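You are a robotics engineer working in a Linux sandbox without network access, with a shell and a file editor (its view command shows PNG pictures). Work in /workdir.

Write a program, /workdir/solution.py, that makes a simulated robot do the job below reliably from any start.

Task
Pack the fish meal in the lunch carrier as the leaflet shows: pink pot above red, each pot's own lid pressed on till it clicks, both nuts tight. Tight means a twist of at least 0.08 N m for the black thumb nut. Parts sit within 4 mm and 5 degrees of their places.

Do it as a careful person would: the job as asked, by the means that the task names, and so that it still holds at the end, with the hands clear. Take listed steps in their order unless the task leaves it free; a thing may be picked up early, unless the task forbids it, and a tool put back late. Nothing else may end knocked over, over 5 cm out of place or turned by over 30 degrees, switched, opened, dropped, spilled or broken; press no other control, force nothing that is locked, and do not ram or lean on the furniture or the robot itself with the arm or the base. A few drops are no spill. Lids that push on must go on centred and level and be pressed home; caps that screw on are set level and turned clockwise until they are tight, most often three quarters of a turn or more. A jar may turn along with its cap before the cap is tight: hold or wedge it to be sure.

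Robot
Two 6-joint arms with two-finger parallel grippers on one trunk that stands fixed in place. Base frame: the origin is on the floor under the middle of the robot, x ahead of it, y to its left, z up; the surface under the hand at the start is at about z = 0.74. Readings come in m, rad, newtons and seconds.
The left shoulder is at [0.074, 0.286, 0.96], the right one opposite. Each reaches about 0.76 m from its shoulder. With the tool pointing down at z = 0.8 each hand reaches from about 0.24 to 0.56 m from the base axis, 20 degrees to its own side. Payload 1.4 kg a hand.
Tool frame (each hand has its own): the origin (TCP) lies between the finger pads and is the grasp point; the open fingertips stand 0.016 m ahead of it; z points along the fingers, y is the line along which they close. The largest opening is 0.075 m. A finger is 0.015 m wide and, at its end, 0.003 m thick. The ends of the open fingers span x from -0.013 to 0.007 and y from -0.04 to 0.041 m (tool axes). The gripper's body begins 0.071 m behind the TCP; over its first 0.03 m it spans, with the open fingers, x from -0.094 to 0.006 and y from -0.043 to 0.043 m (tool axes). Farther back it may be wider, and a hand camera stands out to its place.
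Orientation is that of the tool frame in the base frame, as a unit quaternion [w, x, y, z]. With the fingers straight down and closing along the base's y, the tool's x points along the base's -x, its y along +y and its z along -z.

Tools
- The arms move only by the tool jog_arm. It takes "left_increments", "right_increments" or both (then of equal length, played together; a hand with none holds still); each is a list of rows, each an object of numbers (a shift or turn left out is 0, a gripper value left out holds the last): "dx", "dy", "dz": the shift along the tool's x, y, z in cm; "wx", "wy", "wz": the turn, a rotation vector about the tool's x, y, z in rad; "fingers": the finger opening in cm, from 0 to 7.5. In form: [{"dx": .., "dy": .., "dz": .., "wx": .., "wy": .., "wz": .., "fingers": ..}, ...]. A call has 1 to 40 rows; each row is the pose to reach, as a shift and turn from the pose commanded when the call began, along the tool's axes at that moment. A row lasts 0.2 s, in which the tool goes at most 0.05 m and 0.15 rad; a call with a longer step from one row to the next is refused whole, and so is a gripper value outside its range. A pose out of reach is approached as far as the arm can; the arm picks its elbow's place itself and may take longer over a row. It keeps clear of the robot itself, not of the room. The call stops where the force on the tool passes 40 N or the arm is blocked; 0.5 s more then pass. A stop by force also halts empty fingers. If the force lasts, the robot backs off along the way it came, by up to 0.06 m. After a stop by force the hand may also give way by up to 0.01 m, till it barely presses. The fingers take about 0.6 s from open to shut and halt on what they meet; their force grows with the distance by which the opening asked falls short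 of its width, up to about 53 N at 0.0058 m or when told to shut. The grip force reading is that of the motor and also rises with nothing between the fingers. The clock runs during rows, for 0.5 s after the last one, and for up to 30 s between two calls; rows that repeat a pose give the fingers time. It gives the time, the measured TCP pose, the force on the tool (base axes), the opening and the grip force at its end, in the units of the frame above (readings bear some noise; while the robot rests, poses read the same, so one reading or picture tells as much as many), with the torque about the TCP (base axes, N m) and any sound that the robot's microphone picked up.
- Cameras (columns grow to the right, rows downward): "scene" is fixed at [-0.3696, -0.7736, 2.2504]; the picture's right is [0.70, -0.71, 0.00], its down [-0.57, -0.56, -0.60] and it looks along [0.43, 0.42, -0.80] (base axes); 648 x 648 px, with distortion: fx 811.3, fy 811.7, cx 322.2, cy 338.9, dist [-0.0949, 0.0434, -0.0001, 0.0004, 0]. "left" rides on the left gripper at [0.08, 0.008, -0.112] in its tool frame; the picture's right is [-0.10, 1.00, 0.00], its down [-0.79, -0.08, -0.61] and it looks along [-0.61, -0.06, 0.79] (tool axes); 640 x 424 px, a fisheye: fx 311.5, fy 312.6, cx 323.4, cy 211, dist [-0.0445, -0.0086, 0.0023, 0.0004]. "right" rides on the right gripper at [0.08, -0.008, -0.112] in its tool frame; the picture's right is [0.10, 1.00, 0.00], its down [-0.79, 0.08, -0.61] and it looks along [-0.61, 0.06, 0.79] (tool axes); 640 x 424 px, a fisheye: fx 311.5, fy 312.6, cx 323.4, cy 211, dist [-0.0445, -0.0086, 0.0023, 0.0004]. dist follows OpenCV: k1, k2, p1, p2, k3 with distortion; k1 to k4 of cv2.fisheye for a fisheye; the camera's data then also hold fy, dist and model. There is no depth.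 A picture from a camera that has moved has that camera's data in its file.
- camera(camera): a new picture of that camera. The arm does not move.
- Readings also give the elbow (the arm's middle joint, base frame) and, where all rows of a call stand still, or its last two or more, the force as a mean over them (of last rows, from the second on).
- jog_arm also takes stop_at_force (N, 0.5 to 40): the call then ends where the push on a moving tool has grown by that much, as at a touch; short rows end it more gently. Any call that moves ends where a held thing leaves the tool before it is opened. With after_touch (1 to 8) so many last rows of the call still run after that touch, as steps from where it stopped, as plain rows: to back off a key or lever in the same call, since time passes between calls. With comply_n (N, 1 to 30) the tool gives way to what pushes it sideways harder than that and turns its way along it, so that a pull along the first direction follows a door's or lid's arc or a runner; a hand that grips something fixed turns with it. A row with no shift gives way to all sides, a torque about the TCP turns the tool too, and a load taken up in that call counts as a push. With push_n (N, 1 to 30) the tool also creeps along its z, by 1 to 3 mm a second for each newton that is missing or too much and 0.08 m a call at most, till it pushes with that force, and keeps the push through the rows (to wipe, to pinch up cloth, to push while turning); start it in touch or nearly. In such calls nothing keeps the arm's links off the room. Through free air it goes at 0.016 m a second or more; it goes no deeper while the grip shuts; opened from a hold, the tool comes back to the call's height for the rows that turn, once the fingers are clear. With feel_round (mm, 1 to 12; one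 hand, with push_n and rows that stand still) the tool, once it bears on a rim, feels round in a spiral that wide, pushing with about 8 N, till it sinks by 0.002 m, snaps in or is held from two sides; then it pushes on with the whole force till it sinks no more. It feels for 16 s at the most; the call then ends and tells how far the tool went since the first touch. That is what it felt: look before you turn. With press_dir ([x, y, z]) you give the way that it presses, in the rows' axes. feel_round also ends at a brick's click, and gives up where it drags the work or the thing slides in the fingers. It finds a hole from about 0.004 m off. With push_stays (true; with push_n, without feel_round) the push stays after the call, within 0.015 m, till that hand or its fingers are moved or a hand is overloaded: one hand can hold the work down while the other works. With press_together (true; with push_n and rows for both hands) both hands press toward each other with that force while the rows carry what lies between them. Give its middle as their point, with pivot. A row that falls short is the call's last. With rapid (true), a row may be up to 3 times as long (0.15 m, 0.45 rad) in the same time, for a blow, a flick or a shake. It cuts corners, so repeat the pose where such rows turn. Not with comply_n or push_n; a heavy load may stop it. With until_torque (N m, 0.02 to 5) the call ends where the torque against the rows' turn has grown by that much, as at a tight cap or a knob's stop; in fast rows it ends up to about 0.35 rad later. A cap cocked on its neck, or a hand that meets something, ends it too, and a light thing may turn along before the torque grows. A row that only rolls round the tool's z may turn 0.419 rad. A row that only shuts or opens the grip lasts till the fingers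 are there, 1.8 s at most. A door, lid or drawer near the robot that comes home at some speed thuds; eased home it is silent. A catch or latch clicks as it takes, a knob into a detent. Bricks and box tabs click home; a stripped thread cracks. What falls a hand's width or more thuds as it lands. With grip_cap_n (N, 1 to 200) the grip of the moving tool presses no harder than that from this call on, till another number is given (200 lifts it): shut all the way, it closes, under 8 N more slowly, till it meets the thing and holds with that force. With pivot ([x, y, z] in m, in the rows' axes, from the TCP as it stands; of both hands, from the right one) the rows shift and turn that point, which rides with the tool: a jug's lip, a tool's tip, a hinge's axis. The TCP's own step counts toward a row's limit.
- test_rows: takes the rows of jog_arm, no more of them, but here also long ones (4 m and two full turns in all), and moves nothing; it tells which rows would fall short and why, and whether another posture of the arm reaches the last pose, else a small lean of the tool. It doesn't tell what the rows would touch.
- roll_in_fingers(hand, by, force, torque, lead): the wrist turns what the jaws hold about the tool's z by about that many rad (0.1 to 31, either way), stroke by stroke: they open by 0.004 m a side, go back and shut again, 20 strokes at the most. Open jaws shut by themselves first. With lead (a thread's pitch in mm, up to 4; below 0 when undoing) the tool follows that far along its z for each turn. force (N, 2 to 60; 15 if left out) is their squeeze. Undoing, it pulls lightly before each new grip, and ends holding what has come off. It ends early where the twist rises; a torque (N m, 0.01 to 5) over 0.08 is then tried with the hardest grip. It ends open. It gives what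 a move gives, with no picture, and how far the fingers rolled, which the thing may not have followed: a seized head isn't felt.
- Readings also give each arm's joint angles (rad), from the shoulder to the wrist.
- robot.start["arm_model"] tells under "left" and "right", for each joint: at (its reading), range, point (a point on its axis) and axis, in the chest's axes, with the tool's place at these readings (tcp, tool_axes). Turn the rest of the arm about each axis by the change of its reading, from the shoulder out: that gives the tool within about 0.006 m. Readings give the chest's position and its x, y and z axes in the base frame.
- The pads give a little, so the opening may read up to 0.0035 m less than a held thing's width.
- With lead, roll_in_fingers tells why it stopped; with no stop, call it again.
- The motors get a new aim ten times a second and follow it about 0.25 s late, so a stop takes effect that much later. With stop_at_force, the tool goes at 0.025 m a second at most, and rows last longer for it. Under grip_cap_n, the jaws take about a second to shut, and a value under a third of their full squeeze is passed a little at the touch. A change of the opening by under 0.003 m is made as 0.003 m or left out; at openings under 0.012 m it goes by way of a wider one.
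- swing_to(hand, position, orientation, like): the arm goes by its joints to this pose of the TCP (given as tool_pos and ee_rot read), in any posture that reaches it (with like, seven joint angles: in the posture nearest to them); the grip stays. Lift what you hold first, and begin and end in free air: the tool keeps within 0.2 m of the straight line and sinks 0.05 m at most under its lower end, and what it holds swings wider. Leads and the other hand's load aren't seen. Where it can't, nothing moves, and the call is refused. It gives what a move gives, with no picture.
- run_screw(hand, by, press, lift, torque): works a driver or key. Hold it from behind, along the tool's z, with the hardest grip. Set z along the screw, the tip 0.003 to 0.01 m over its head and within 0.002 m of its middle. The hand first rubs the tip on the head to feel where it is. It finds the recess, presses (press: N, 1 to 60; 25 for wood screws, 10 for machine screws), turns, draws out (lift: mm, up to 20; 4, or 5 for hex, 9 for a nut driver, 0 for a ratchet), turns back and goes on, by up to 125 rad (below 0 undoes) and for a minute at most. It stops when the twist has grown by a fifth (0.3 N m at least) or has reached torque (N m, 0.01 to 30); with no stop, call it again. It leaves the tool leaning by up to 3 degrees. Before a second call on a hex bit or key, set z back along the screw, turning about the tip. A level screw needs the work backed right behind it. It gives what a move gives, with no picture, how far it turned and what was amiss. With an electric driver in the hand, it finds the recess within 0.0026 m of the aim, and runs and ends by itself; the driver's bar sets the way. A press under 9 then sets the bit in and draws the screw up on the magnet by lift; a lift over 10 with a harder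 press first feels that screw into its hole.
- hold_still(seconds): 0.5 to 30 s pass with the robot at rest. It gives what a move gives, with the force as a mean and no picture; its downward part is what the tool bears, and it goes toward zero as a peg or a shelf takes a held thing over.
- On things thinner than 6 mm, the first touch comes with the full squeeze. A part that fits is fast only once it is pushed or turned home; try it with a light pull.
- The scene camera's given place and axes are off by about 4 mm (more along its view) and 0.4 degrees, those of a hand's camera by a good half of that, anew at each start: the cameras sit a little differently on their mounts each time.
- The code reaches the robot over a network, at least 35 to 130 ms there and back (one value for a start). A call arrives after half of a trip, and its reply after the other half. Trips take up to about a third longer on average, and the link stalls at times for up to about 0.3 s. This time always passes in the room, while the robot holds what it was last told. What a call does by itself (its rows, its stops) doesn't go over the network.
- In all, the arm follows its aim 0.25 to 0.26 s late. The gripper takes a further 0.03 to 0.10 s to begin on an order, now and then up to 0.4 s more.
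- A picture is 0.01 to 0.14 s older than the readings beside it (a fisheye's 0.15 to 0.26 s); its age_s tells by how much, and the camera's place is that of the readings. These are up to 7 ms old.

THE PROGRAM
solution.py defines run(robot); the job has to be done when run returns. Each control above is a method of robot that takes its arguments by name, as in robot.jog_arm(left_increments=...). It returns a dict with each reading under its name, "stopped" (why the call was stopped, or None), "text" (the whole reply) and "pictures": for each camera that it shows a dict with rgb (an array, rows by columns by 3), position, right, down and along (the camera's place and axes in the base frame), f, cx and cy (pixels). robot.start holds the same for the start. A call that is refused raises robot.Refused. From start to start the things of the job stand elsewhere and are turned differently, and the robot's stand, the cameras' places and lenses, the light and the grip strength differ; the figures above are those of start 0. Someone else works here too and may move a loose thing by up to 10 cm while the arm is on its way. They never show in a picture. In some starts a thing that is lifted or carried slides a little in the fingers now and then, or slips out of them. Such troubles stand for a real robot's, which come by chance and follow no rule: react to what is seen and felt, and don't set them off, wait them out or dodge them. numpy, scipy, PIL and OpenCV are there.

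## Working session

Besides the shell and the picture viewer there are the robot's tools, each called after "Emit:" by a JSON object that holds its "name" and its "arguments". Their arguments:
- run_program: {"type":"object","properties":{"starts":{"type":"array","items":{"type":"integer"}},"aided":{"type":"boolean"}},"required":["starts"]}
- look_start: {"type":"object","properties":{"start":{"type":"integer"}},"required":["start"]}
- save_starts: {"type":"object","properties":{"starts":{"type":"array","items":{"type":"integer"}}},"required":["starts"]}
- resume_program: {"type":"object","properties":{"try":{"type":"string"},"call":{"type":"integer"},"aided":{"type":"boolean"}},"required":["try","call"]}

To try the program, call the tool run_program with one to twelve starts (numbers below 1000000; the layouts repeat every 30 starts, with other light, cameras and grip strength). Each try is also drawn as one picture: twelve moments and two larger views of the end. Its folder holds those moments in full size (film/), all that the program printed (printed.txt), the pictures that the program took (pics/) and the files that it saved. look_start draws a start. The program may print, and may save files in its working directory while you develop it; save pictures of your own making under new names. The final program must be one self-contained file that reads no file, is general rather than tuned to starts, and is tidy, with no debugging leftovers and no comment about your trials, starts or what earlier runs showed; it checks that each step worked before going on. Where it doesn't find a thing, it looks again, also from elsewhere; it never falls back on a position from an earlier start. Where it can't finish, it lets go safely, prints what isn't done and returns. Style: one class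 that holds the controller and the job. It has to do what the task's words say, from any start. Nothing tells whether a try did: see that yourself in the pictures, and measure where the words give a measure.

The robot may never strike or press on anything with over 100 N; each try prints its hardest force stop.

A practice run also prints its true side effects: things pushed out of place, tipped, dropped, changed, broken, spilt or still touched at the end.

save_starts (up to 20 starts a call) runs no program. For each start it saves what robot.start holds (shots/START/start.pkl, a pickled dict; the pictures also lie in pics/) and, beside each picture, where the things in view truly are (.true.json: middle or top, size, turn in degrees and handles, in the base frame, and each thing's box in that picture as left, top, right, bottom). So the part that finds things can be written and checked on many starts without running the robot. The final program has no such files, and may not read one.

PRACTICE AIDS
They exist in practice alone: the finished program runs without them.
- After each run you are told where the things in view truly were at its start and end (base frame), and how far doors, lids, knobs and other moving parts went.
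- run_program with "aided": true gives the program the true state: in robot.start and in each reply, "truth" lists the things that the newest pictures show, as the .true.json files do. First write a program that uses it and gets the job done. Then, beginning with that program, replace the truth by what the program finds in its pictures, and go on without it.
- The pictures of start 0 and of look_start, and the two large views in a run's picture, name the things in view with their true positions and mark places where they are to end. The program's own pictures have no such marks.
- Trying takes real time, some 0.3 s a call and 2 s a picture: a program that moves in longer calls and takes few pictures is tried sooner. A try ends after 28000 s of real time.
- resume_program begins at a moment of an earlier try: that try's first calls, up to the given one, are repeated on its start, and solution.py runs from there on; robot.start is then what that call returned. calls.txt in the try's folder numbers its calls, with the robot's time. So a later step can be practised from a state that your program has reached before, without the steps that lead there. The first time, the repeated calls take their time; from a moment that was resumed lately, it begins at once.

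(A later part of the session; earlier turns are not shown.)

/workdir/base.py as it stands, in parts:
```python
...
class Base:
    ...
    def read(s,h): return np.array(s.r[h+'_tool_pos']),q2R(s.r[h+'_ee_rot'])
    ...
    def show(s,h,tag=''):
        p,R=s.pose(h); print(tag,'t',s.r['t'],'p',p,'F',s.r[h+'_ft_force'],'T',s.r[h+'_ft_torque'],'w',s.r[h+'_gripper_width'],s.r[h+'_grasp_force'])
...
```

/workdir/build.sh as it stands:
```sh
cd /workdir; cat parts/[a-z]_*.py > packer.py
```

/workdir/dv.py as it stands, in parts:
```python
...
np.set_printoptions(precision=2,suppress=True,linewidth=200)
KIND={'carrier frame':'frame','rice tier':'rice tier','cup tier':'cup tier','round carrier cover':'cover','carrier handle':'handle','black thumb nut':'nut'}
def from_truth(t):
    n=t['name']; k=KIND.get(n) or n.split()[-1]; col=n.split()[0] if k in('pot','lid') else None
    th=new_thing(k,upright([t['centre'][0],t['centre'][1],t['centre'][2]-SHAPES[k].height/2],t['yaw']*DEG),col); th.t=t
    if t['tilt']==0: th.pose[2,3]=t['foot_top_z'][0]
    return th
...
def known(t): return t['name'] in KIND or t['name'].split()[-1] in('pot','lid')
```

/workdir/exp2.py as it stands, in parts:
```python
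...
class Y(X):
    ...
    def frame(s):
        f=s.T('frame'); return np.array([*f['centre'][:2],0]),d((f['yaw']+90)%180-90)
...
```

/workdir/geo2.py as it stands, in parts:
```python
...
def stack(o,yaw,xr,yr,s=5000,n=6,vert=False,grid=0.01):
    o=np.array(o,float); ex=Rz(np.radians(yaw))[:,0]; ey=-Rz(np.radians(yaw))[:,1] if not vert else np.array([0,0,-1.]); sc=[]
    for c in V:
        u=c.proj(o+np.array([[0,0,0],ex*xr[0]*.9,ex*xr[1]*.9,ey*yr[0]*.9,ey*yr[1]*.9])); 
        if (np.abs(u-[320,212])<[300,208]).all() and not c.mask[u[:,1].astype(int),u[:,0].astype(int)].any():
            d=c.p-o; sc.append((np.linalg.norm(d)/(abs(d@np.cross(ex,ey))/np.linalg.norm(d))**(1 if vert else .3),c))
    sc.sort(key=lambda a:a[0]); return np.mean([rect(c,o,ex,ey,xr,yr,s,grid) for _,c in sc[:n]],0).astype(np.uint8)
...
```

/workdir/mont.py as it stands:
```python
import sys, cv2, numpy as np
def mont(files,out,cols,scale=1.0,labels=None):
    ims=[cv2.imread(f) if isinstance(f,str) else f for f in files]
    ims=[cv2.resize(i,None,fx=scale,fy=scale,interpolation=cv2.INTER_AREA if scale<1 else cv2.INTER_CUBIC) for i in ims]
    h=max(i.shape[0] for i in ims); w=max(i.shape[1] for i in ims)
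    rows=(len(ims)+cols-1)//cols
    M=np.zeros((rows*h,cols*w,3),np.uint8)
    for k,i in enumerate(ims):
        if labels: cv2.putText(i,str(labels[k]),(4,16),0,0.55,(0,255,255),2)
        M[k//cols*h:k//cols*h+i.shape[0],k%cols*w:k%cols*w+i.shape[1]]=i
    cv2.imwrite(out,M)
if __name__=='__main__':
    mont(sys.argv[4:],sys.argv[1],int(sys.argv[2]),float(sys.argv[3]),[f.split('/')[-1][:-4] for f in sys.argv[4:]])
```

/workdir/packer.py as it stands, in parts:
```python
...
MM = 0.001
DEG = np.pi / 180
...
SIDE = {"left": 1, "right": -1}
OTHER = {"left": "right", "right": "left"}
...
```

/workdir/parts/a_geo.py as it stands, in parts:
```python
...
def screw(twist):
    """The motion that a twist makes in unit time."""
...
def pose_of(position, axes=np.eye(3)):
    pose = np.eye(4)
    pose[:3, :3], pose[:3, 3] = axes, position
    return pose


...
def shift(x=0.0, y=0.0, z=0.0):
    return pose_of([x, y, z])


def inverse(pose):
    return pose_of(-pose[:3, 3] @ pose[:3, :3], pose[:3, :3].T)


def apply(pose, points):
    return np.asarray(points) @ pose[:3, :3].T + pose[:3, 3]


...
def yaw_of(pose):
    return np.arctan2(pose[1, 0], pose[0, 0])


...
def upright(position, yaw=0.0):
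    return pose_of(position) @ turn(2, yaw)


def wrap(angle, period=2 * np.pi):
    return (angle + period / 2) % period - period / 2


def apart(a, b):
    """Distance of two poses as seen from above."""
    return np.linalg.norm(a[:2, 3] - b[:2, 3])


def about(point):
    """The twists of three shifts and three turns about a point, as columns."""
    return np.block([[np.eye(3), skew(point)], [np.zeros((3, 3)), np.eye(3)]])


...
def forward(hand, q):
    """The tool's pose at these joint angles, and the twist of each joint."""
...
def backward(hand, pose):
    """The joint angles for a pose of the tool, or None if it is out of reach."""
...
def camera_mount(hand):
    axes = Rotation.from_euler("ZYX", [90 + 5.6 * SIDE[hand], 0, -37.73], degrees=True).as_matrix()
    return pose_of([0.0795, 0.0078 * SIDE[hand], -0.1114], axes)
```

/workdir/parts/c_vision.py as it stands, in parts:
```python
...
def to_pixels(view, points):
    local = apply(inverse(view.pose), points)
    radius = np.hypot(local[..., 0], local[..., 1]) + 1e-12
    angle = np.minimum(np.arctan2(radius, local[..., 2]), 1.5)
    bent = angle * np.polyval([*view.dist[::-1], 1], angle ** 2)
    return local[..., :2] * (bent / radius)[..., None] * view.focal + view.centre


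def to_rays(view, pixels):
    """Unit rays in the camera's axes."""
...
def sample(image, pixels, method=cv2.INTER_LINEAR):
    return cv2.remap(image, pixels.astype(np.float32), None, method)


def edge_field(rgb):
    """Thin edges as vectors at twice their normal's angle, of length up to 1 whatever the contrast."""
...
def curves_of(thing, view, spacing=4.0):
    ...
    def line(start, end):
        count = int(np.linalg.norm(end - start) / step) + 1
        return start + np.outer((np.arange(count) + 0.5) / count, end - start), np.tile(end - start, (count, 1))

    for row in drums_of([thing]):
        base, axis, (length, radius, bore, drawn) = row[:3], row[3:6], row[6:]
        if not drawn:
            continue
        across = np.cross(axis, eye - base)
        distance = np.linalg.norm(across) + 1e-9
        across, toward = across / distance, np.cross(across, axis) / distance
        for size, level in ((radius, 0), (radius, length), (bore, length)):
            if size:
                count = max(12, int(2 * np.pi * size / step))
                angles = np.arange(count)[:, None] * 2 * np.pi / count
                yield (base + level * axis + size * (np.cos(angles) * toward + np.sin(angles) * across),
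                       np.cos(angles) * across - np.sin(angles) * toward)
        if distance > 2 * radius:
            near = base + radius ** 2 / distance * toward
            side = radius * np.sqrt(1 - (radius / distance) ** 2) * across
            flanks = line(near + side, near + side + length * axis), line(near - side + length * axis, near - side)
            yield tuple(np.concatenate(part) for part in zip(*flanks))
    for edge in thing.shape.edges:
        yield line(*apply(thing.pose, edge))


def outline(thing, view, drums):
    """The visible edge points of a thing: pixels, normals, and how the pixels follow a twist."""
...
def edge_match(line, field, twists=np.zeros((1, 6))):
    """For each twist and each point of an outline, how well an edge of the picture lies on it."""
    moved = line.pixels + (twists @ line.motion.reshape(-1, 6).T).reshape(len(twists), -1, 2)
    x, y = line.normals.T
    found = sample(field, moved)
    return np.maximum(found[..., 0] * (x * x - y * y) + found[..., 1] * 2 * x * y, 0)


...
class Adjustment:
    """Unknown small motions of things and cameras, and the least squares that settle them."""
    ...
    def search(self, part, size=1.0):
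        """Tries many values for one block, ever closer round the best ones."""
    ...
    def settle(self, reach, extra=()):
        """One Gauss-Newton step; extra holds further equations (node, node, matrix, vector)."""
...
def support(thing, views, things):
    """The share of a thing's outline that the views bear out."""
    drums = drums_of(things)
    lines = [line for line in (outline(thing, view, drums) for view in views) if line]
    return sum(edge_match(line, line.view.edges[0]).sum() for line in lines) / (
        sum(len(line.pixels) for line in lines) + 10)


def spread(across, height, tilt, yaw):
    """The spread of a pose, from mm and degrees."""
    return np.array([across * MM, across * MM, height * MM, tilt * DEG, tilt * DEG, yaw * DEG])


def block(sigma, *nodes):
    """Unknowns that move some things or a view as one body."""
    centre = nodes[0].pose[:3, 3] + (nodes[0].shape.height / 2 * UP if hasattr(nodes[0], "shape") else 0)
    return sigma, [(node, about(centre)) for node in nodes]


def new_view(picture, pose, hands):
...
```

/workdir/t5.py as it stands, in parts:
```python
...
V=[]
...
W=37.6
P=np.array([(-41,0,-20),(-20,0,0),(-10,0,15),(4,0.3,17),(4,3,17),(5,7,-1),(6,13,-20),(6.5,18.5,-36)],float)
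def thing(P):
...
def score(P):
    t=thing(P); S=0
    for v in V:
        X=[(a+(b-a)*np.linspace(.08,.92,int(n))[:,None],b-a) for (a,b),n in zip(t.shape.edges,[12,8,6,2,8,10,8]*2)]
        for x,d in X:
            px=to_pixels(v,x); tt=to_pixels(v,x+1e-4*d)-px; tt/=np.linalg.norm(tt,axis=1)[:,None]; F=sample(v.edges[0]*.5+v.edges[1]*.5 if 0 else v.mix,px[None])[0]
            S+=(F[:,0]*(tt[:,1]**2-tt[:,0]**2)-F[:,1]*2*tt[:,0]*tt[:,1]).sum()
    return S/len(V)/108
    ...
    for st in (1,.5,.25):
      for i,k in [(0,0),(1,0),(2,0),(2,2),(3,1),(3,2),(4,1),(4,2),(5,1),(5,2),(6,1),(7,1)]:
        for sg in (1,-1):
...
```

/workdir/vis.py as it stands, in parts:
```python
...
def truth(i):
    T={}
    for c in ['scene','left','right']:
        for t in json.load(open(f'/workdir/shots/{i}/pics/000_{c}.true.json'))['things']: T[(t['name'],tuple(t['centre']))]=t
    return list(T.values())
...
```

View /workdir/tmp/a.png

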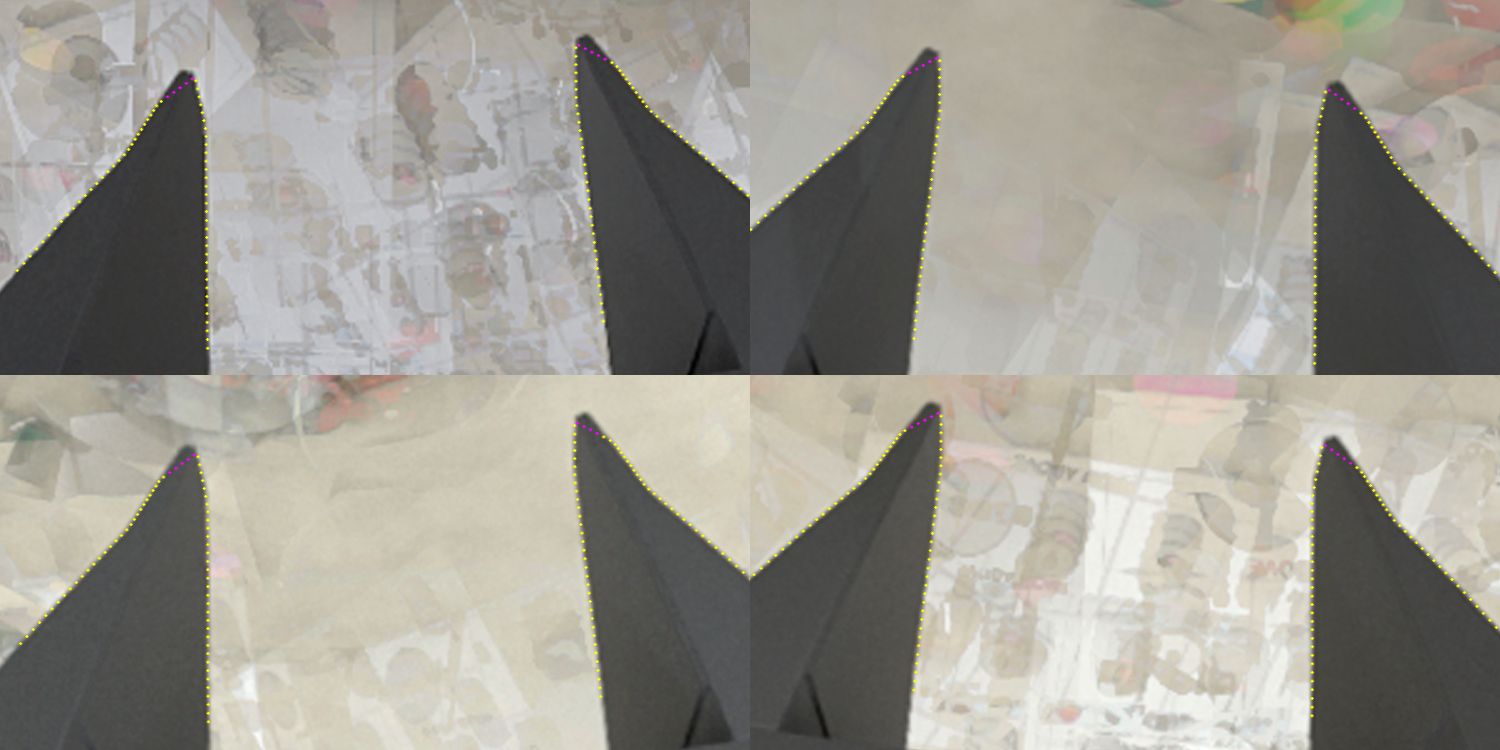

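```bash
cd /workdir; python - <<'E'
s=open('t5.py').read()
s=s.replace("P=np.array([(-41,0,-20),(-20,0,0),(-10,0,15),(4,0.3,17),(4,3,17),(5,7,-1),(6,13,-20),(6.5,18.5,-36)],float)","P=np.array([(-32.5,0,-23.6),(-19.7,0,-3.6),(-7.2,0,13.1),(6.5,0.6,16),(7,2.8,16),(7,6.3,3),(7,7.8,-8),(7,12.8,-23.6),(7,18.8,-39.6)],float)")
s=s.replace("[12,8,6,2,8,10,8]*2","[12,8,8,2,8,6,10,8]*2").replace("(3,1),(3,2),(4,1),(4,2),(5,1),(5,2),(6,1),(7,1)","(3,1),(4,1),(5,1),(6,1),(7,1),(8,1)")
open('t5.py','w').write(s)
E
python t5.py | tail -6
cat > parts/b_shapes.py <<'E'

# ---------------------------------------------------------------- the parts

TABLE, TRAY = 0.740, 0.744
ROD_X, ROD_TOP, EAR_Z, RING_Y, TIER_STEP, NEST = 0.072, 0.187, 0.0365, 0.0285, 0.046, 0.004
HUES = {"red": 5, "yellow": 45, "green": 115, "pink": 330}


def drum(radius, low, high, bore=0.0, x=0.0, y=0.0, drawn=True):
    """An upright cylinder or tube, given in mm: base, axis, length, radius, bore, has edges."""
    return [x * MM, y * MM, low * MM, 0, 0, 1, (high - low) * MM, radius * MM, bore * MM, drawn]


def shape(drums, rim, height, weight, corners=(), round_=True):
    """A kind of part: cylinders, its plainest rim (radius, level) and a mirrored path of edges, in mm."""
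    paths = [np.array(corners) * MM * (i, j, 1) for i in (1, -1) for j in (1, -1) if corners]
    return SimpleNamespace(drums=np.array(drums).reshape(-1, 10), radius=rim[0] * MM, level=rim[1] * MM,
                           height=height * MM, weight=weight, round=round_,
                           edges=[pair for path in paths for pair in zip(path, path[1:])])


TIER = ([drum(60.3, 4, 48, 58.3), drum(61.1, 49.5, 50, 58.9), drum(58, 0, 4, drawn=False)]
        + [drum(9, 36.5, 42.5, 4.1, x) for x in (-72, 72)])
SHAPES = {
    "frame": shape([drum(63, 0, 4)] + [drum(2.9, 4, 186.5, x=x) for x in (-72, 72)], (63, 4), 187, 2.0,
                   [(62, 11, 4), (82, 11, 4), (82, 0, 4)], False),
    "rice tier": shape(TIER + [drum(57.8, 4, 30.5)], (60, 50), 50, 4.3, round_=False),
    "cup tier": shape(TIER + [drum(27.7, 4, 11, 24.4, y=y) for y in (-28.5, 28.5)], (60, 50), 50, 1.8,
                      round_=False),
    "pot": shape([drum(24.1, 1.5, 31.8, 22.1), drum(22.2, 2, 23.8)], (23.5, 32), 32, 0.3),
    "lid": shape([drum(27.1, 0, 8.3)], (27.1, 8.3), 10, 0.1),
    "cover": shape([drum(61.6, 5.5, 6), drum(60, 2, 6, drawn=False), drum(11.8, 7, 21)], (61.6, 6), 21, 1.0),
    "handle": shape([drum(11, 0, 4, 4, x, drawn=False) for x in (-72, 72)]
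                    + [drum(11, 0, 4, x=x, drawn=False) for x in range(-56, 57, 14)]
                    + [drum(4.1, 3.5, 4, x=x) for x in (-72, 72)]
                    + [drum(2.6, 4, 30, x=x) for x in (-45, 45)]
                    + [[-0.027, 0, 0.036, 1, 0, 0, 0.054, 0.007, 0, True]], (11, 4), 43, 1.0,
                    [(0, 11, 4), (83, 11, 4), (83, 0, 4)], False),
    "nut": shape([drum(12.8, 6, 14.6), drum(3.1, 14.5, 15), drum(8, 0, 6, drawn=False)], (12.6, 14), 15, 0.1),
}
PARTS = ([("frame", None), ("rice tier", None), ("cup tier", None), ("cup tier", None), ("cover", None),
          ("handle", None)] + list(product(("pot", "lid"), HUES)) + [("nut", None)] * 2)


def new_thing(kind, pose, colour=None):
    return SimpleNamespace(kind=kind, shape=SHAPES[kind], pose=pose, colour=colour,
                           name=f"{colour} {kind}" if colour else kind)


def drums_of(things):
    """The cylinders of these things in the base frame."""
    rows = [np.c_[apply(t.pose, t.shape.drums[:, :3]), t.shape.drums[:, 3:6] @ t.pose[:3, :3].T,
                  t.shape.drums[:, 6:]] for t in things]
    return np.concatenate(rows + [np.empty((0, 10))])


def split(vectors, drums):
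    """The parts of vectors (points by drums by 3) along and across the drums' axes."""
    along = (vectors * drums[:, 3:6]).sum(-1)
    return along, vectors - along[..., None] * drums[:, 3:6]


def hidden(points, eye, drums, slack=0.3 * MM):
    """Tells which points the drums hide from the eye."""
    height, offset = split(points[:, None] - drums[:, :3], drums)
    rise, run = split((eye - points)[:, None], drums)
    a, b, c = (run * run).sum(-1) + 1e-12, (run * offset).sum(-1), (offset * offset).sum(-1)

    def inside(radius):
        half = np.sqrt(np.maximum(b * b - a * (c - radius ** 2), 0))
        return (-b - half) / a, (-b + half) / a

    ends = np.sort(np.stack([slack - height, drums[:, 6] - slack - height]) / (rise + 1e-12), axis=0)
    (enter, leave), (bore_in, bore_out) = inside(drums[:, 7] - slack), inside(drums[:, 8] + slack)
    enter, leave = np.maximum(np.maximum(enter, ends[0]), 0), np.minimum(np.minimum(leave, ends[1]), 1)
    return ((enter < leave) & ((enter < bore_in) | (leave > bore_out)) & (drums[:, 6] > 2 * slack)).any(1)


def distances(points, drums):
    """How far each point is from each drum; below 0 inside it."""
    height, offset = split(points[:, None] - drums[:, :3], drums)
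    radius = np.linalg.norm(offset, axis=-1)
    sideways = np.maximum(radius - drums[:, 7], np.where(drums[:, 8] > 0, drums[:, 8] - radius, -1))
    endways = np.maximum(-height, height - drums[:, 6])
    return np.hypot(np.maximum(sideways, 0), np.maximum(endways, 0)) + np.minimum(np.maximum(sideways, endways), 0)


def room_between(a, b):
    """The gap between two things as seen from above."""
    one, two = drums_of([a]), drums_of([b])
    return (np.linalg.norm(one[:, None, :2] - two[:, :2], axis=2) - one[:, None, 7] - two[:, 7]).min()


# Outline of a finger as its camera sees it, in mm: tool x, distance from the pad, tool z.
FINGER_OUTLINE = ((-32.5, 0, -23.6), (-19.7, 0, -3.6), (-7.2, 0, 13.1), (6.5, 0.6, 16), (7, 2.8, 16),
                  (7, 6.3, 3), (7, 7.8, -8), (7, 12.8, -23.6), (7, 18.8, -39.6))


def finger_corners(opening, side):
    """The corners of one wedge-shaped finger in the tool's axes, from its tip back."""
    stations = ((16, -8, 3), (-4, -20, 7), (-24, -36, 13), (-58, -90, 24))
    return np.array([[(x, side * (opening / MM / 2 + y), z) for x, y in ((6, 0), (6, thick), (far, 2), (far, 0))]
                     for z, far, thick in stations]) * MM

E
python - <<'E'
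s=open('/workdir/parts/c_vision.py').read()
a=s.index("        for size, level in ((radius, 0)"); b=s.index("                count = max(12")
s=s[:a]+"""        rings = [(radius, length), (bore, length)] + [(radius, 0), (bore, 0)] * bool(length > MM)
        for size, level in rings:
            if size:
"""+s[b:]
s=s.replace("if distance > 2 * radius:","if distance > 1.2 * radius and length > MM:")
open('/workdir/parts/c_vision.py','w').write(s)
E
cat > parts/d_find.py <<'E'

# ---------------------------------------------------------------- calibrating and finding

def mount_from_fingers(hand, pictures, opening):
    """Where the camera sits on the tool, from where it sees the open fingers."""
    lightest = np.percentile([p["rgb"] for p in pictures], 75, axis=0).astype(np.uint8)
    view = new_view({**pictures[0], "rgb": lightest}, camera_mount(hand), [])
    paths = [(np.array(FINGER_OUTLINE) * MM + (0, opening / 2, 0)) * (1, side, 1) for side in (1, -1)]
    fingers = SimpleNamespace(pose=np.eye(4), shape=shape([], (0, 0), 0, 0))
    fingers.shape.edges = [pair for path in paths for pair in zip(path, path[1:])]
    fit = Adjustment([view], [fingers], [(spread(2.5, 2.5, 0.1, 0.1), [(view, np.eye(6))])])
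    fit.search(fit.slices[0])
    for reach in (1.5, 1.0, 0.7):
        fit.settle(reach)
    return view.pose


def matched_rays(views):
    """For each two views, the rays to the features that both show."""
    sift, features = cv2.SIFT_create(1200, contrastThreshold=0.012, enable_precise_upscale=True), []
    for view in views:
        mask = cv2.erode(view.mask, np.ones((9, 9)))
        mask[290:] = 0
        points, marks = sift.detectAndCompute(cv2.cvtColor(view.rgb, cv2.COLOR_RGB2GRAY), mask)
        if len(points) > 2:
            rays = to_rays(view, np.array([p.pt for p in points]))
            features.append((view, rays, np.sqrt(marks / marks.sum(1, keepdims=True))))
    pairs = []
    for (a, rays_a, marks_a), (b, rays_b, marks_b) in combinations(features, 2):
        unlike = 1 - marks_a @ marks_b.T
        best, (first, second) = unlike.argmin(1), np.sort(unlike, axis=1)[:, :2].T
        good = (unlike.argmin(0)[best] == np.arange(len(best))) & (first < 0.55 * second)
        pairs.append((a, b, rays_a[good], rays_b[best[good]]))
    return pairs


def epipolar_equations(a, b, rays_a, rays_b, tolerance):
    """Normal equations for the twist of view a against view b that makes their rays meet."""
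    u, v = rays_a @ a.pose[:3, :3].T, rays_b @ b.pose[:3, :3].T
    base = a.pose[:3, 3] - b.pose[:3, 3]
    normal = np.cross(u, v)
    scale = np.sqrt((np.cross(base, u) ** 2 + np.cross(base, v) ** 2).sum(1)) + 1e-9
    miss = normal @ base / scale
    normal = normal - np.outer(normal @ base, base) / (base @ base)
    rows = np.c_[normal, np.cross(a.pose[:3, 3], normal) + np.cross(u, np.cross(v, base))] / scale[:, None]
    weight = 1 / (2 * tolerance * (1 + (miss / tolerance) ** 2)) ** 2
    return a, b, rows.T @ (rows * weight[:, None]), -rows.T @ (weight * miss)


CELL = 1.5 * MM


def seen_from_above(views, box, level):
    """The views' mean edges and mean colours on a level plane; rows run along y, columns along x."""
    x, y = np.meshgrid(np.arange(box[0], box[1], CELL), np.arange(box[2], box[3], CELL))
    coarse = cv2.resize(np.dstack([x, y, np.full_like(x, level)]), None, fx=0.25, fy=0.25)
    total, edges, colours = 1e-9, 0, 0
    for view in views:
        pixels = cv2.resize(to_pixels(view, coarse).astype(np.float32), x.shape[::-1])
        weight = sample(view.mask, pixels, cv2.INTER_NEAREST)[..., None] / np.float32(
            ((x - view.pose[0, 3]) ** 2 + (y - view.pose[1, 3]) ** 2 + 0.05)[..., None])
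        flat = sample(view.rgb, pixels)
        total, edges, colours = total + weight, edges + weight * edge_field(flat), colours + weight * flat
    return np.float32(edges / (total + 3)), np.uint8(colours / total)


def rim_template(kind, yaw):
    """The edge field of a part's plainest rim."""
    form = SHAPES[kind]
    x, y = np.meshgrid(*[np.arange(-58, 59) * CELL] * 2)
    if kind == "handle":
        along, across = x * np.cos(yaw) + y * np.sin(yaw), y * np.cos(yaw) - x * np.sin(yaw)
        sides, ends = np.abs(across) - form.radius, np.abs(along) - 0.083
        miss, angle = np.maximum(sides, ends), yaw + np.pi / 2 * (sides > ends)
    else:
        miss, angle = np.hypot(x, y) - form.radius, np.arctan2(y, x)
    weight = np.exp(-0.5 * (miss / (1.7 * MM)) ** 2)
    return np.float32(np.dstack([np.cos(2 * angle), np.sin(2 * angle)]) * (weight / weight.sum())[..., None])


def colour_of(thing, views, things):
    """Hue (degrees), saturation and brightness of a thing's top."""
    ring = np.exp(1j * np.arange(12) * np.pi / 6) * min(0.6 * thing.shape.radius, 0.02)
    points = apply(thing.pose, np.c_[ring.real, ring.imag, np.full(12, thing.shape.level)])
    colours = [np.empty((0, 3))]
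    for view in views:
        pixels = to_pixels(view, points)[None]
        seen = (sample(view.mask, pixels, cv2.INTER_NEAREST)[0] > 0) & ~hidden(points, view.pose[:3, 3], drums_of(things))
        colours.append(sample(view.smooth, pixels)[0, seen])
    colours = np.concatenate(colours)
    if not len(colours):
        return 0, 0, 1
    return cv2.cvtColor(np.float32([[np.median(colours, axis=0) / 255]]), cv2.COLOR_RGB2HSV)[0, 0]


def looks_right(thing, views, things):
    """Tells whether a pot, lid or nut has its colour."""
    if thing.kind not in ("pot", "lid", "nut"):
        return True
    hue, saturation, brightness = colour_of(thing, views, things)
    if thing.kind == "nut":
        return brightness < 0.3 and saturation < 0.4
    return saturation > 0.2 and min(HUES, key=lambda name: abs(wrap(hue - HUES[name], 360))) == thing.colour


def refine(thing, views, scenery, sigma):
    fit = Adjustment(views, [thing], [block(sigma, thing)], scenery)
    fit.search(fit.slices[0])
    for reach in (1.5, 1.0):
        fit.settle(reach)


def candidates(kind, views, box, count):
    """The likeliest poses of a part that stands on the table or on a tray inside a box (x, x, y, y)."""
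    box = np.add(box, (-0.07, 0.07, -0.07, 0.07))
    box[1::2] = box[::2] + (np.ceil((box[1::2] - box[::2]) / (4 * CELL)) * 4 - 0.5) * CELL
    foot = TABLE if kind == "frame" else TRAY
    edges = seen_from_above(views, box, foot + SHAPES[kind].level)[0]
    yaws = np.arange(0, 180, 3) * DEG
    votes = np.array([sum(cv2.filter2D(edges[..., i], -1, template[..., i]) for i in (0, 1))
                      for template in (rim_template(kind, yaw) for yaw in (yaws if kind == "handle" else [0]))])
    best, poses = votes.max(0), []
    peaks = np.argwhere(best == cv2.dilate(best, np.ones((15, 15))))
    for row, column in sorted(peaks, key=lambda peak: -best[tuple(peak)])[:count]:
        place = (box[0] + column * CELL, box[2] + row * CELL, foot)
        pose = upright(place, yaws[votes[:, row, column].argmax()])
        poses.append(pose)
    return poses


def turn_to_fit(thing, views):
    """Turns a frame or tier so that its rods or ears lie on the pictures' edges."""
    drums = thing.shape.drums
    ears = SimpleNamespace(shape=shape(drums[np.abs(drums[:, 0]) > 0.05], (0, 0), 0, 0))
    scores = {}
    for yaw in np.arange(0, 180, 2) * DEG:
        ears.pose = thing.pose = upright(thing.pose[:3, 3], yaw)
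        lines = [outline(ears, view, drums_of([thing])) for view in views]
        scores[yaw] = sum(edge_match(line, line.view.edges[1]).sum() for line in lines if line)
    thing.pose = upright(thing.pose[:3, 3], max(scores, key=scores.get))


def nearest_views(views, pose, count):
    """The views that show a place best."""
    def distance(view):
        shown = sample(view.mask, to_pixels(view, pose[None, None, :3, 3]), cv2.INTER_NEAREST)[0, 0]
        return np.linalg.norm(view.pose[:3, 3] - pose[:3, 3]) + (not shown)
    return sorted(views, key=distance)[:count]


def detect(wanted, views, box, known):
    """Finds the wanted parts (kind, colour) inside a box, clear of the known things."""
    found = []
    for kind in dict.fromkeys(kind for kind, _ in wanted):
        colours = [colour for k, colour in wanted if k == kind]
        for pose in candidates(kind, views, box, 3 + 2 * len(colours)):
            near, thing = nearest_views(views, pose, 5), new_thing(kind, pose)
            if any(room_between(thing, other) < -0.02 for other in known):
                continue
            refine(thing, near, known, spread(2, 2.5, 0.3, 1.5))
            if kind in ("frame", "rice tier", "cup tier"):
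                turn_to_fit(thing, near)
                refine(thing, near, known, spread(1, 1, 0.3, 1.5))
            for colour in set(colours):
                thing = new_thing(kind, thing.pose, colour)
                if looks_right(thing, near, known):
                    found.append((support(thing, near, known + [thing]), thing))
    wanted, chosen = list(wanted), []
    for score, thing in sorted(found, key=lambda entry: -entry[0]):
        clear = all(room_between(thing, other) > -0.004 for other in known + chosen)
        thing.score = score; thing.took = False
        if score > 0.2 and clear and (thing.kind, thing.colour) in wanted:
            wanted.remove((thing.kind, thing.colour))
            chosen.append(thing); thing.took = True
    detect.found = found
    return chosen

E
sh build.sh
cat > t6.py <<'E'
from dv import *
import glob,json,sys,vis
BOX=(0.17,0.82,-0.62,0.62)
def quat(p,q): return pose_of(p,Rotation.from_quat(np.roll(q,-1)).as_matrix())
def load(s):
    L=pickle.load(open(f'runs/018_start{s}/log.pkl','rb')); F=sorted(glob.glob(f'runs/018_start{s}/pics/*_[lr]*.png'))[2:]; S=[]
    for n,k,rep in L:
        if 't' in rep: r=rep
        if n=='camera':
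            p=dict(rep['pic']); p['rgb']=cv2.imread(F[len(S)])[...,::-1].copy(); h=k['camera']
            tool=pose_of(p['position'],Rotation.from_matrix(np.array([p['right'],p['down'],p['along']]).T).as_matrix())@inverse(camera_mount(h))
            S.append((h,p,backward(h,tool),r))
    return S
def calibrate(V,things,pairs,cal,mount,rounds):
    B=[]
    for h in SIDE:
        M=[]
        for v in V:
            if v.hand==h:
                T,tw=forward(h,v.q+cal[h][:6]); M.append((v,np.c_[tw,np.eye(6)[:,:3],about(T[:3,3])@np.kron(np.eye(2),T[:3,:3])]))
        B.append((np.r_[np.array([.5,.4,.5,3,2.5,3])*DEG,.01,.01,.003,spread(.5,.5,.25,.25)],M))
    B+=[(np.array([.1,.1,.12,.17,.14,.12])*DEG,[(v,forward(v.hand,v.q)[1])]) for v in V]
    B+=[block(spread(5,2,.3,3),t) for t in things]
    A=Adjustment(V,things,B); A.values[:30]=np.r_[cal['left'],cal['right']]; A.values[30:30+6*len(V)]=np.concatenate([v.n for v in V])
    for tol in rounds:
        A.settle(1.5,[epipolar_equations(*p,tol) for p in pairs])
        for h,s in zip(SIDE,A.slices): cal[h]=A.values[s].copy()
        for v,s in zip(V,A.slices[2:]):
            c=cal[v.hand]; v.n=A.values[s].copy(); v.pose=shift(*c[6:9])@forward(v.hand,v.q+c[:6]+v.n)[0]@screw(c[9:])@mount[v.hand]
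def compare(T,s,full=False):
    TT=[from_truth(t) for t in vis.truth(s) if known(t)]; E=[]
    for t in T:
        c=[u for u in TT if u.name==t.name]
        if not c: continue
        u=min(c,key=lambda u:apart(u.pose,t.pose)); E.append((t,u))
    ok=[(t,u) for t,u in E if apart(t.pose,u.pose)<0.03]; bad=[t.name for t,u in E if apart(t.pose,u.pose)>=0.03]
    a=np.array([complex(*t.pose[:2,3]) for t,u in ok]); b=np.array([complex(*u.pose[:2,3]) for t,u in ok]); k=((a-a.mean())*np.conj(b-b.mean())).sum()/(abs(b-b.mean())**2).sum()
    r=abs((a-a.mean())-k/abs(k)*(b-b.mean()))*1e3; dz=np.array([t.pose[2,3]-u.pose[2,3] for t,u in ok])*1e3; dy=[wrap(yaw_of(t.pose)-yaw_of(u.pose)-np.angle(k),np.pi)/DEG for t,u in ok if not t.shape.round]
    print('  n',len(T),'bad',bad,'shift',np.round((a.mean()-b.mean())*1e3,1),'rot %.2f scale %.3f'%(np.angle(k)/DEG,abs(k)),'res %.1f/%.1f'%(r.mean(),r.max()),'dz %.1f %.1f %.1f'%(dz.min(),dz.mean(),dz.max()),'yaw',np.round(dy,1))
if __name__=='__main__':
  for s in map(int,sys.argv[1:]):
    t0=time.time(); S=load(s); mount={h:mount_from_fingers(h,[p for g,p,q,r in S if g==h],.0752) for h in SIDE}; V=[]
    for h,p,q,r in S:
        T=forward(h,q)[0]; o=OTHER[h]; v=new_view(p,T@mount[h],[(T,.0752),(quat(r[o+'_tool_pos'],r[o+'_ee_rot']),.0752)]); v.hand=h; v.q=q; v.n=np.zeros(6); V.append(v)
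    pairs=matched_rays(V); cal={h:np.zeros(15) for h in SIDE}; calibrate(V,[],pairs,cal,mount,[max(.04*.7**i,.0012) for i in range(14)]); t1=time.time()
    T=detect(PARTS,V,BOX,[]); t2=time.time()
    print(s,'pairs',sum(len(p[2]) for p in pairs),'t %.0f %.0f'%(t1-t0,t2-t1),'min taken',sorted((round(t.score,2),t.name) for t in T)[:3],'best rejected',sorted([(round(sc,2),t.name) for sc,t in detect.found if not t.took and all(apart(t.pose,u.pose)>.02 for u in T)])[::-1][:2])
    compare(T,s); calibrate(V,T,pairs,cal,mount,[.0012]*4); compare(T,s); print('  ',cal['left'][:6]/DEG,cal['left'][6:9]*1e3,cal['right'][:6]/DEG,cal['right'][6:9]*1e3,'%.0f'%(time.time()-t2))
    if len(sys.argv)==2: pickle.dump((V,T),open('tmp/VT.pkl','wb'))
E
python t6.py 12
```

```text
[-0.08  0.23 -0.24 -0.84  0.75  0.95] [ 0.08  0.88  0.23 -1.23  0.93 -0.28] [2.2  1.69 2.06 1.5  0.83 1.38]
0.7540608073995302 [[-32.2, 0.0, -23.1], [-19.9, 0.0, -3.1], [-4.6, 0.0, 15.3], [5.6, 0.6, 16.5], [6.1, 2.8, 16.5], [6.1, 5.6, 3.5], [6.1, 7.0, -7.5], [6.1, 12.8, -23.1], [6.1, 19.6, -39.1]]
[-0.06  0.23 -0.29 -0.82  0.85  0.92] [ 0.1   0.88  0.17 -1.25  0.97 -0.24] [2.2  1.69 2.06 1.51 0.81 1.36]
[[-0.02 -1.32 -0.69 -0.33 -0.09  0.85]
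 [-0.4   0.1   0.57  0.21  0.34 -0.7 ]] [[-0.58 -0.56  1.52  0.68  2.   -1.03]
 [-2.42 -0.7  -1.16 -1.43  0.25  0.34]]
12 pairs 3811 t 2 15 min taken [(np.float64(0.41), 'rice tier'), (np.float64(0.42), 'nut'), (np.float64(0.43), 'frame')] best rejected [(np.float64(0.28), 'handle'), (np.float64(0.28), 'handle')]
  n 16 bad [] shift (-14.5-3.3j) rot -0.43 scale 1.006 res 1.6/3.8 dz -4.8 -1.8 1.9 yaw [-0.2  0.1 -0.2  0.6 -0.2]
  n 16 bad [] shift (-14.5-3.3j) rot -0.42 scale 1.005 res 1.4/3.3 dz -6.3 -1.8 2.3 yaw [-0.1 -0.  -0.3  0.2 -0.2]
   [-0.39 -0.09  0.35  3.75 -2.56  1.85] [6.44 4.52 0.57] [-0.2   0.53 -0.22  1.9   0.68  1.98] [-7.39 -4.67 -0.36] 2
```

```bash
cd /workdir; python - <<'E'
s=open('parts/b_shapes.py').read()
a=s.index("FINGER_OUTLINE = "); b=s.index("def finger_corners")
s=s[:a]+"""FINGER_OUTLINE = ((-32.2, 0, -23.1), (-19.9, 0, -3.1), (-4.6, 0, 15.3), (5.6, 0.6, 16.5), (6.1, 2.8, 16.5),
                  (6.1, 5.6, 3.5), (6.1, 7, -7.5), (6.1, 12.8, -23.1), (6.1, 19.6, -39.1))


"""+s[b:]
open('parts/b_shapes.py','w').write(s)
s=open('t6.py').read()
s=s.replace("'yaw',np.round(dy,1))","'yaw',np.round(dy,1))\n    if full: print('    ',[(t.name,round(float(x),1),round(float(z),1)) for (t,u),x,z in zip(ok,r,dz) if x>2.5 or abs(z-dz.mean())>2.2])")
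s=s.replace("compare(T,s); calibrate(V,T,pairs,cal,mount,[.0012]*4); compare(T,s); print('  ',cal['left'][:6]/DEG,cal['left'][6:9]*1e3,cal['right'][:6]/DEG,cal['right'][6:9]*1e3,'%.0f'%(time.time()-t2))","compare(T,s); calibrate(V,T,pairs,cal,mount,[.0012]*4); compare(T,s,True)")
s=s.replace("round(t.score,2)","round(float(t.score),2)").replace("round(sc,2)","round(float(sc),2)").replace("[:3],'best","[:2],'best").replace("[::-1][:2]","[::-1][:1]")
open('t6.py','w').write(s)
E
sh build.sh; export OMP_NUM_THREADS=1 OPENBLAS_NUM_THREADS=1; (python t6.py 1 2 5 6 7 9 > tmp/o1 2>&1 &  python t6.py 11 14 15 18 0 12 > tmp/o2 2>&1; wait); cat tmp/o1 tmp/o2
```

```text
1 pairs 2290 t 2 16 min taken [(0.42, 'rice tier'), (0.43, 'frame')] best rejected [(0.61, 'red pot')]
  n 15 bad [] shift (-7.8-6.8j) rot -0.38 scale 1.010 res 2.8/5.2 dz -3.3 -1.7 0.3 yaw [ 0.1 -0.3 -0.6  0.3 -0.9]
  n 15 bad [] shift (-7.8-6.8j) rot -0.35 scale 1.006 res 1.7/3.2 dz -3.0 -1.7 0.3 yaw [-0.  -0.3 -0.5  0.1 -0.6]
     [('cover', 2.7, -2.9), ('cup tier', 3.2, -1.9), ('rice tier', 3.1, -2.9)]
2 pairs 2743 t 2 15 min taken [(0.41, 'nut'), (0.42, 'frame')] best rejected [(0.31, 'handle')]
  n 16 bad [] shift (6.2+1.6j) rot -0.16 scale 1.007 res 2.0/3.8 dz -2.8 -1.7 -0.3 yaw [ 0.1 -0.2 -0.3 -0.2 -0.4]
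  n 16 bad [] shift (6.1+1.6j) rot -0.10 scale 1.005 res 1.4/2.9 dz -2.8 -1.7 0.8 yaw [-0.1 -0.2 -0.5 -0.3 -0.5]
     [('cup tier', 2.9, -0.3), ('frame', 1.5, 0.8)]
5 pairs 3441 t 2 15 min taken [(0.4, 'nut'), (0.42, 'nut')] best rejected [(0.3, 'handle')]
  n 16 bad [] shift (-11.6-3.1j) rot -0.14 scale 1.004 res 1.3/2.6 dz -2.4 0.1 2.4 yaw [ 0.  -0.2 -0.1 -0.1 -0.1]
  n 16 bad [] shift (-11.6-3.1j) rot -0.17 scale 1.004 res 1.1/2.2 dz -2.2 0.0 2.3 yaw [-0.1 -0.2 -0.2 -0.2  0. ]
     [('red pot', 1.2, -2.2), ('frame', 0.1, 2.3)]
6 pairs 2751 t 2 16 min taken [(0.4, 'frame'), (0.44, 'cup tier')] best rejected [(0.28, 'handle')]
  n 16 bad [] shift (-3.5-4.7j) rot -0.15 scale 1.006 res 2.6/5.1 dz -9.2 -6.9 -3.4 yaw [-0.3 -0.  -0.7 -0.5 -0. ]
  n 16 bad [] shift (-3.4-4.6j) rot -0.16 scale 1.007 res 1.8/4.3 dz -9.7 -7.0 -4.3 yaw [-0.5 -0.  -0.6 -0.5  0. ]
     [('cover', 3.1, -7.9), ('red pot', 1.8, -9.7), ('pink pot', 1.8, -4.5), ('nut', 1.2, -4.3), ('green pot', 1.1, -9.5), ('yellow pot', 1.0, -9.6), ('cup tier', 3.8, -6.1), ('rice tier', 4.3, -8.6), ('cup tier', 2.8, -8.4)]
7 pairs 3042 t 2 15 min taken [(0.41, 'rice tier'), (0.43, 'nut')] best rejected [(0.36, 'yellow lid')]
  n 16 bad [] shift (-5-0.3j) rot -0.05 scale 1.008 res 2.6/6.2 dz -5.7 -3.0 -0.8 yaw [ 0.2  0.2  0.3  0.1 -0.3]
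  n 16 bad [] shift (-5.1-0.3j) rot 0.02 scale 1.005 res 1.5/3.1 dz -5.3 -3.0 -0.7 yaw [ 0.1  0.2  0.2  0.  -0. ]
     [('red pot', 1.4, -5.3), ('nut', 1.5, -5.3), ('frame', 0.6, -0.7), ('cup tier', 3.1, -1.0)]
9 pairs 3218 t 2 15 min taken [(0.43, 'frame'), (0.43, 'nut')] best rejected [(0.26, 'handle')]
  n 15 bad [] shift (7.4-6j) rot -0.44 scale 1.008 res 2.1/4.0 dz -8.2 -5.5 -3.3 yaw [ 0.1  0.3  0.3 -0.  -0.8]
  n 15 bad [] shift (7.4-6j) rot -0.35 scale 1.006 res 1.6/2.9 dz -7.9 -5.5 -3.7 yaw [-0.   0.5  0.3  0.3 -0.5]
     [('red pot', 2.1, -7.9), ('yellow pot', 1.1, -7.8), ('cup tier', 2.7, -3.7), ('rice tier', 2.9, -6.2)]
11 pairs 3581 t 2 16 min taken [(0.42, 'nut'), (0.44, 'rice tier')] best rejected [(0.34, 'handle')]
  n 16 bad [] shift (9.2-1.3j) rot 0.05 scale 1.004 res 1.9/6.0 dz -5.7 -3.9 -2.5 yaw [ 0.4  0.1  0.3 -0.1 -0.2]
  n 16 bad [] shift (9.3-1.3j) rot 0.04 scale 1.005 res 1.2/2.3 dz -6.2 -3.9 -2.0 yaw [ 0.3  0.1  0.4 -0.1 -0.1]
     [('yellow pot', 0.7, -6.2)]
14 pairs 3727 t 2 16 min taken [(0.45, 'yellow pot'), (0.47, 'cup tier')] best rejected [(0.31, 'handle')]
  n 16 bad [] shift (3.1-0.6j) rot 0.10 scale 1.004 res 1.9/6.8 dz -7.4 -5.0 -2.6 yaw [-0.5 -0.1  0.  -0.4 -0.4]
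  n 16 bad [] shift (3.2-0.5j) rot 0.09 scale 1.003 res 1.1/2.2 dz -7.6 -5.0 -2.4 yaw [-0.6 -0.1 -0.2 -0.4 -0.4]
     [('frame', 0.7, -2.4), ('yellow pot', 1.3, -7.6)]
15 pairs 2548 t 2 15 min taken [(0.43, 'rice tier'), (0.46, 'cup tier')] best rejected [(0.6, 'red pot')]
  n 14 bad [] shift (-7.1+3.4j) rot 0.23 scale 1.004 res 1.1/2.1 dz -6.0 -2.8 0.2 yaw [ 0.2  0.3 -0.4 -0.2 -0.9]
  n 14 bad [] shift (-7.1+3.4j) rot 0.24 scale 1.004 res 1.2/2.3 dz -5.7 -2.9 -0.2 yaw [ 0.1  0.2 -0.4 -0.1 -0.6]
     [('red pot', 1.3, -5.7), ('cup tier', 1.8, -0.2)]
18 pairs 3583 t 2 15 min taken [(0.42, 'rice tier'), (0.46, 'cup tier')] best rejected [(0.27, 'yellow lid')]
  n 16 bad [] shift (7.3-1.7j) rot 0.06 scale 1.004 res 1.2/2.5 dz -5.6 -3.2 -0.4 yaw [-0.2  0.4  0.   0.5  0.2]
  n 16 bad [] shift (7.3-1.7j) rot 0.04 scale 1.003 res 0.9/1.8 dz -5.1 -3.2 -0.4 yaw [0.  0.2 0.1 0.4 0.4]
     [('frame', 0.4, -0.4)]
0 pairs 4402 t 2 16 min taken [(0.46, 'rice tier'), (0.48, 'cup tier')] best rejected [(0.33, 'red lid')]
  n 16 bad [] shift (1.3-5.5j) rot -0.38 scale 1.007 res 1.9/3.6 dz -5.1 -3.5 -1.9 yaw [ 0.4  0.   0.2  0.  -0. ]
  n 16 bad [] shift (1.3-5.5j) rot -0.36 scale 1.007 res 2.0/3.6 dz -5.4 -3.5 -1.2 yaw [ 0.4 -0.1  0.3 -0.1 -0.1]
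     [('cover', 3.1, -3.5), ('frame', 1.4, -1.2), ('cup tier', 3.6, -2.4), ('cup tier', 2.8, -3.5), ('rice tier', 3.6, -3.9)]
12 pairs 3799 t 2 16 min taken [(0.42, 'nut'), (0.42, 'rice tier')] best rejected [(0.28, 'handle')]
  n 16 bad [] shift (-14.7-2.9j) rot -0.41 scale 1.002 res 0.8/2.1 dz -4.2 -1.2 2.2 yaw [-0.2 -0.1 -0.1  0.3 -0.2]
  n 16 bad [] shift (-14.7-2.9j) rot -0.42 scale 1.004 res 1.2/2.8 dz -5.6 -1.2 2.6 yaw [-0.1 -0.3 -0.   0.1 -0.3]
     [('red pot', 1.4, -4.2), ('green pot', 0.7, -3.4), ('yellow pot', 2.2, -5.6), ('cup tier', 1.9, 2.6), ('frame', 0.3, 1.2), ('rice tier', 2.8, 0.9)]
```

```bash
cd /workdir; python - <<'E'
s=open('t6.py').read()
s=s.replace("B+=[block(spread(5,2,.3,3),t) for t in things]","for t in things: t.pose=upright([*t.pose[:2,3],TABLE if t.kind=='frame' else TRAY-.0005],yaw_of(t.pose))\n    B+=[block(spread(5,1.5,.3,3),t) for t in things]")
s=s.replace(".01,.01,.003,spread",".01,.01,.005,spread")
s=s.replace("compare(T,s); calibrate(V,T,pairs,cal,mount,[.0012]*4); compare(T,s,True)","""dz=np.median([t.pose[2,3] for t in T])-TRAY
    for h in SIDE: cal[h][8]-=dz
    for v in V: v.pose=shift(z=-dz)@v.pose
    calibrate(V,T,pairs,cal,mount,[.0012]*5); compare(T,s,True); pickle.dump((cal,mount,[v.pose for v in V],T),open(f'tmp/S{s}.pkl','wb'))
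    TT=[from_truth(t) for t in vis.truth(s) if known(t)]; sh=np.median([t.pose[:3,3]-min(TT,key=lambda u:apart(u.pose,t.pose)).pose[:3,3] for t in T],axis=0)
    for u in TT: u.pose=shift(*sh)@u.pose
    for u in sorted(TT,key=lambda u:u.name):
        if u.kind in('pot','lid','nut'): print('C',u.name,*colour_of(u,nearest_views(V,u.pose,5),[]))
    print('  missing',[u.name for u in TT if min(apart(u.pose,t.pose) for t in T)>.02])""")
open('t6.py','w').write(s)
E
export OMP_NUM_THREADS=1 OPENBLAS_NUM_THREADS=1; (python t6.py 1 2 5 6 7 9 > tmp/o1 2>&1 &  python t6.py 11 14 15 18 0 12 > tmp/o2 2>&1; wait); cat tmp/o1 tmp/o2 | grep -v '^C' | grep -v pairs | grep -v 'missing \[\]' | grep -v '^ *\[\]'; cat tmp/o1 tmp/o2 | grep '^C' | python -c "
import sys,collections,numpy as np
D=collections.defaultdict(list)
for l in sys.stdin:
    w=l.split(); D[' '.join(w[1:-3])].append(list(map(float,w[-3:])))
for k,v in D.items():
    v=np.array(v); v[:,0]=(v[:,0]+90)%360-90; print(k,v.min(0).round(2),np.median(v,0).round(2),v.max(0).round(2))"
```

```text
  n 15 bad [] shift (-7.9-6.8j) rot -0.34 scale 1.007 res 1.9/3.6 dz -1.4 -0.3 1.1 yaw [ 0.  -0.3 -0.6  0.  -0.5]
     [('cover', 3.1, -1.1), ('cup tier', 3.6, 0.0), ('nut', 2.5, -0.8), ('cup tier', 2.8, -0.7), ('rice tier', 3.4, -0.9)]
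  missing ['pink pot']
  n 16 bad [] shift (6.1+1.6j) rot -0.09 scale 1.005 res 1.4/2.7 dz -1.3 -0.2 1.7 yaw [-0.1 -0.2 -0.5 -0.3 -0.5]
     [('cup tier', 2.7, 0.5)]
  n 16 bad [] shift (-11.6-3.3j) rot -0.18 scale 1.005 res 1.5/2.8 dz -2.2 -0.5 1.5 yaw [-0.1 -0.3 -0.3 -0.2  0. ]
     [('cup tier', 2.8, 0.2), ('rice tier', 2.8, -0.6)]
  n 16 bad [] shift (-3.8-4.6j) rot -0.16 scale 1.005 res 1.5/3.3 dz -3.1 -0.6 1.3 yaw [-0.5  0.  -0.5 -0.3 -0.2]
     [('red pot', 1.5, -3.1), ('green pot', 1.1, -3.1), ('cup tier', 2.8, 0.9), ('rice tier', 3.3, -0.6)]
  n 16 bad [] shift (-5-0.2j) rot 0.00 scale 1.004 res 1.3/2.7 dz -2.0 -0.2 1.6 yaw [ 0.2  0.1  0.3 -0.  -0.1]
     [('cup tier', 2.7, 0.3)]
  n 15 bad [] shift (7.5-6.1j) rot -0.38 scale 1.007 res 1.6/3.1 dz -2.0 -0.3 1.4 yaw [-0.   0.7  0.3  0.3 -0.5]
     [('cup tier', 3.1, -0.1), ('rice tier', 3.0, -0.8)]
  missing ['nut']
  n 16 bad [] shift (9.3-1.3j) rot 0.04 scale 1.004 res 1.1/2.0 dz -2.1 -0.3 1.4 yaw [ 0.4  0.4  0.1 -0.1 -0. ]
  n 16 bad [] shift (3.2-0.7j) rot 0.13 scale 1.005 res 1.5/2.8 dz -2.0 -0.3 0.8 yaw [-0.7 -0.1 -0.2 -0.4 -0.4]
     [('cup tier', 2.8, 0.6)]
  n 14 bad [] shift (-6.9+3.4j) rot 0.26 scale 1.005 res 1.7/3.2 dz -2.5 -0.5 0.4 yaw [ 0.1  0.3 -0.4  0.1 -0.4]
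     [('cover', 2.5, 0.1), ('rice tier', 3.2, 0.2)]
  missing ['yellow pot', 'pink pot']
  n 16 bad [] shift (7.3-1.7j) rot 0.04 scale 1.006 res 1.6/3.1 dz -2.1 -0.5 1.0 yaw [0.  0.2 0.  0.5 0.4]
     [('cover', 2.8, -0.5), ('cup tier', 3.1, 0.5), ('rice tier', 2.6, -0.4)]
  n 16 bad [] shift (1.3-5.5j) rot -0.35 scale 1.006 res 1.7/3.2 dz -2.0 -0.5 1.3 yaw [ 0.4 -0.1  0.3 -0.1 -0.1]
     [('cover', 2.7, -0.7), ('cup tier', 3.0, 0.2), ('rice tier', 3.2, -1.0)]
  n 16 bad [] shift (-14.7-2.9j) rot -0.43 scale 1.006 res 1.5/3.7 dz -1.7 0.0 2.0 yaw [-0.1 -0.3  0.3  0.1 -0.2]
     [('cup tier', 2.8, -0.4), ('rice tier', 3.7, 0.2)]
green lid [118.25   0.58   0.46] [125.58   0.59   0.52] [133.08   0.64   0.63]
green pot [81.64  0.52  0.29] [88.96  0.58  0.35] [105.13   0.62   0.46]
nut [-8.178e+01  2.000e-02  1.400e-01] [2.0118e+02 7.0000e-02 1.8000e-01] [2.6153e+02 1.8000e-01 2.8000e-01]
pink lid [-38.89   0.45   0.68] [-25.5    0.5    0.76] [-17.97   0.54   0.92]
pink pot [-44.42   0.25   0.49] [-20.04   0.3    0.57] [-8.02  0.37  0.68]
red lid [0.06 0.72 0.56] [2.29 0.76 0.61] [3.65 0.82 0.74]
red pot [13.5   0.79  0.41] [15.94  0.84  0.47] [17.23  0.87  0.6 ]
yellow lid [43.85  0.78  0.65] [47.11  0.86  0.8 ] [51.17  0.91  0.97]
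yellow pot [37.24  0.78  0.41] [41.08  0.8   0.53] [46.23  0.82  0.65]
```

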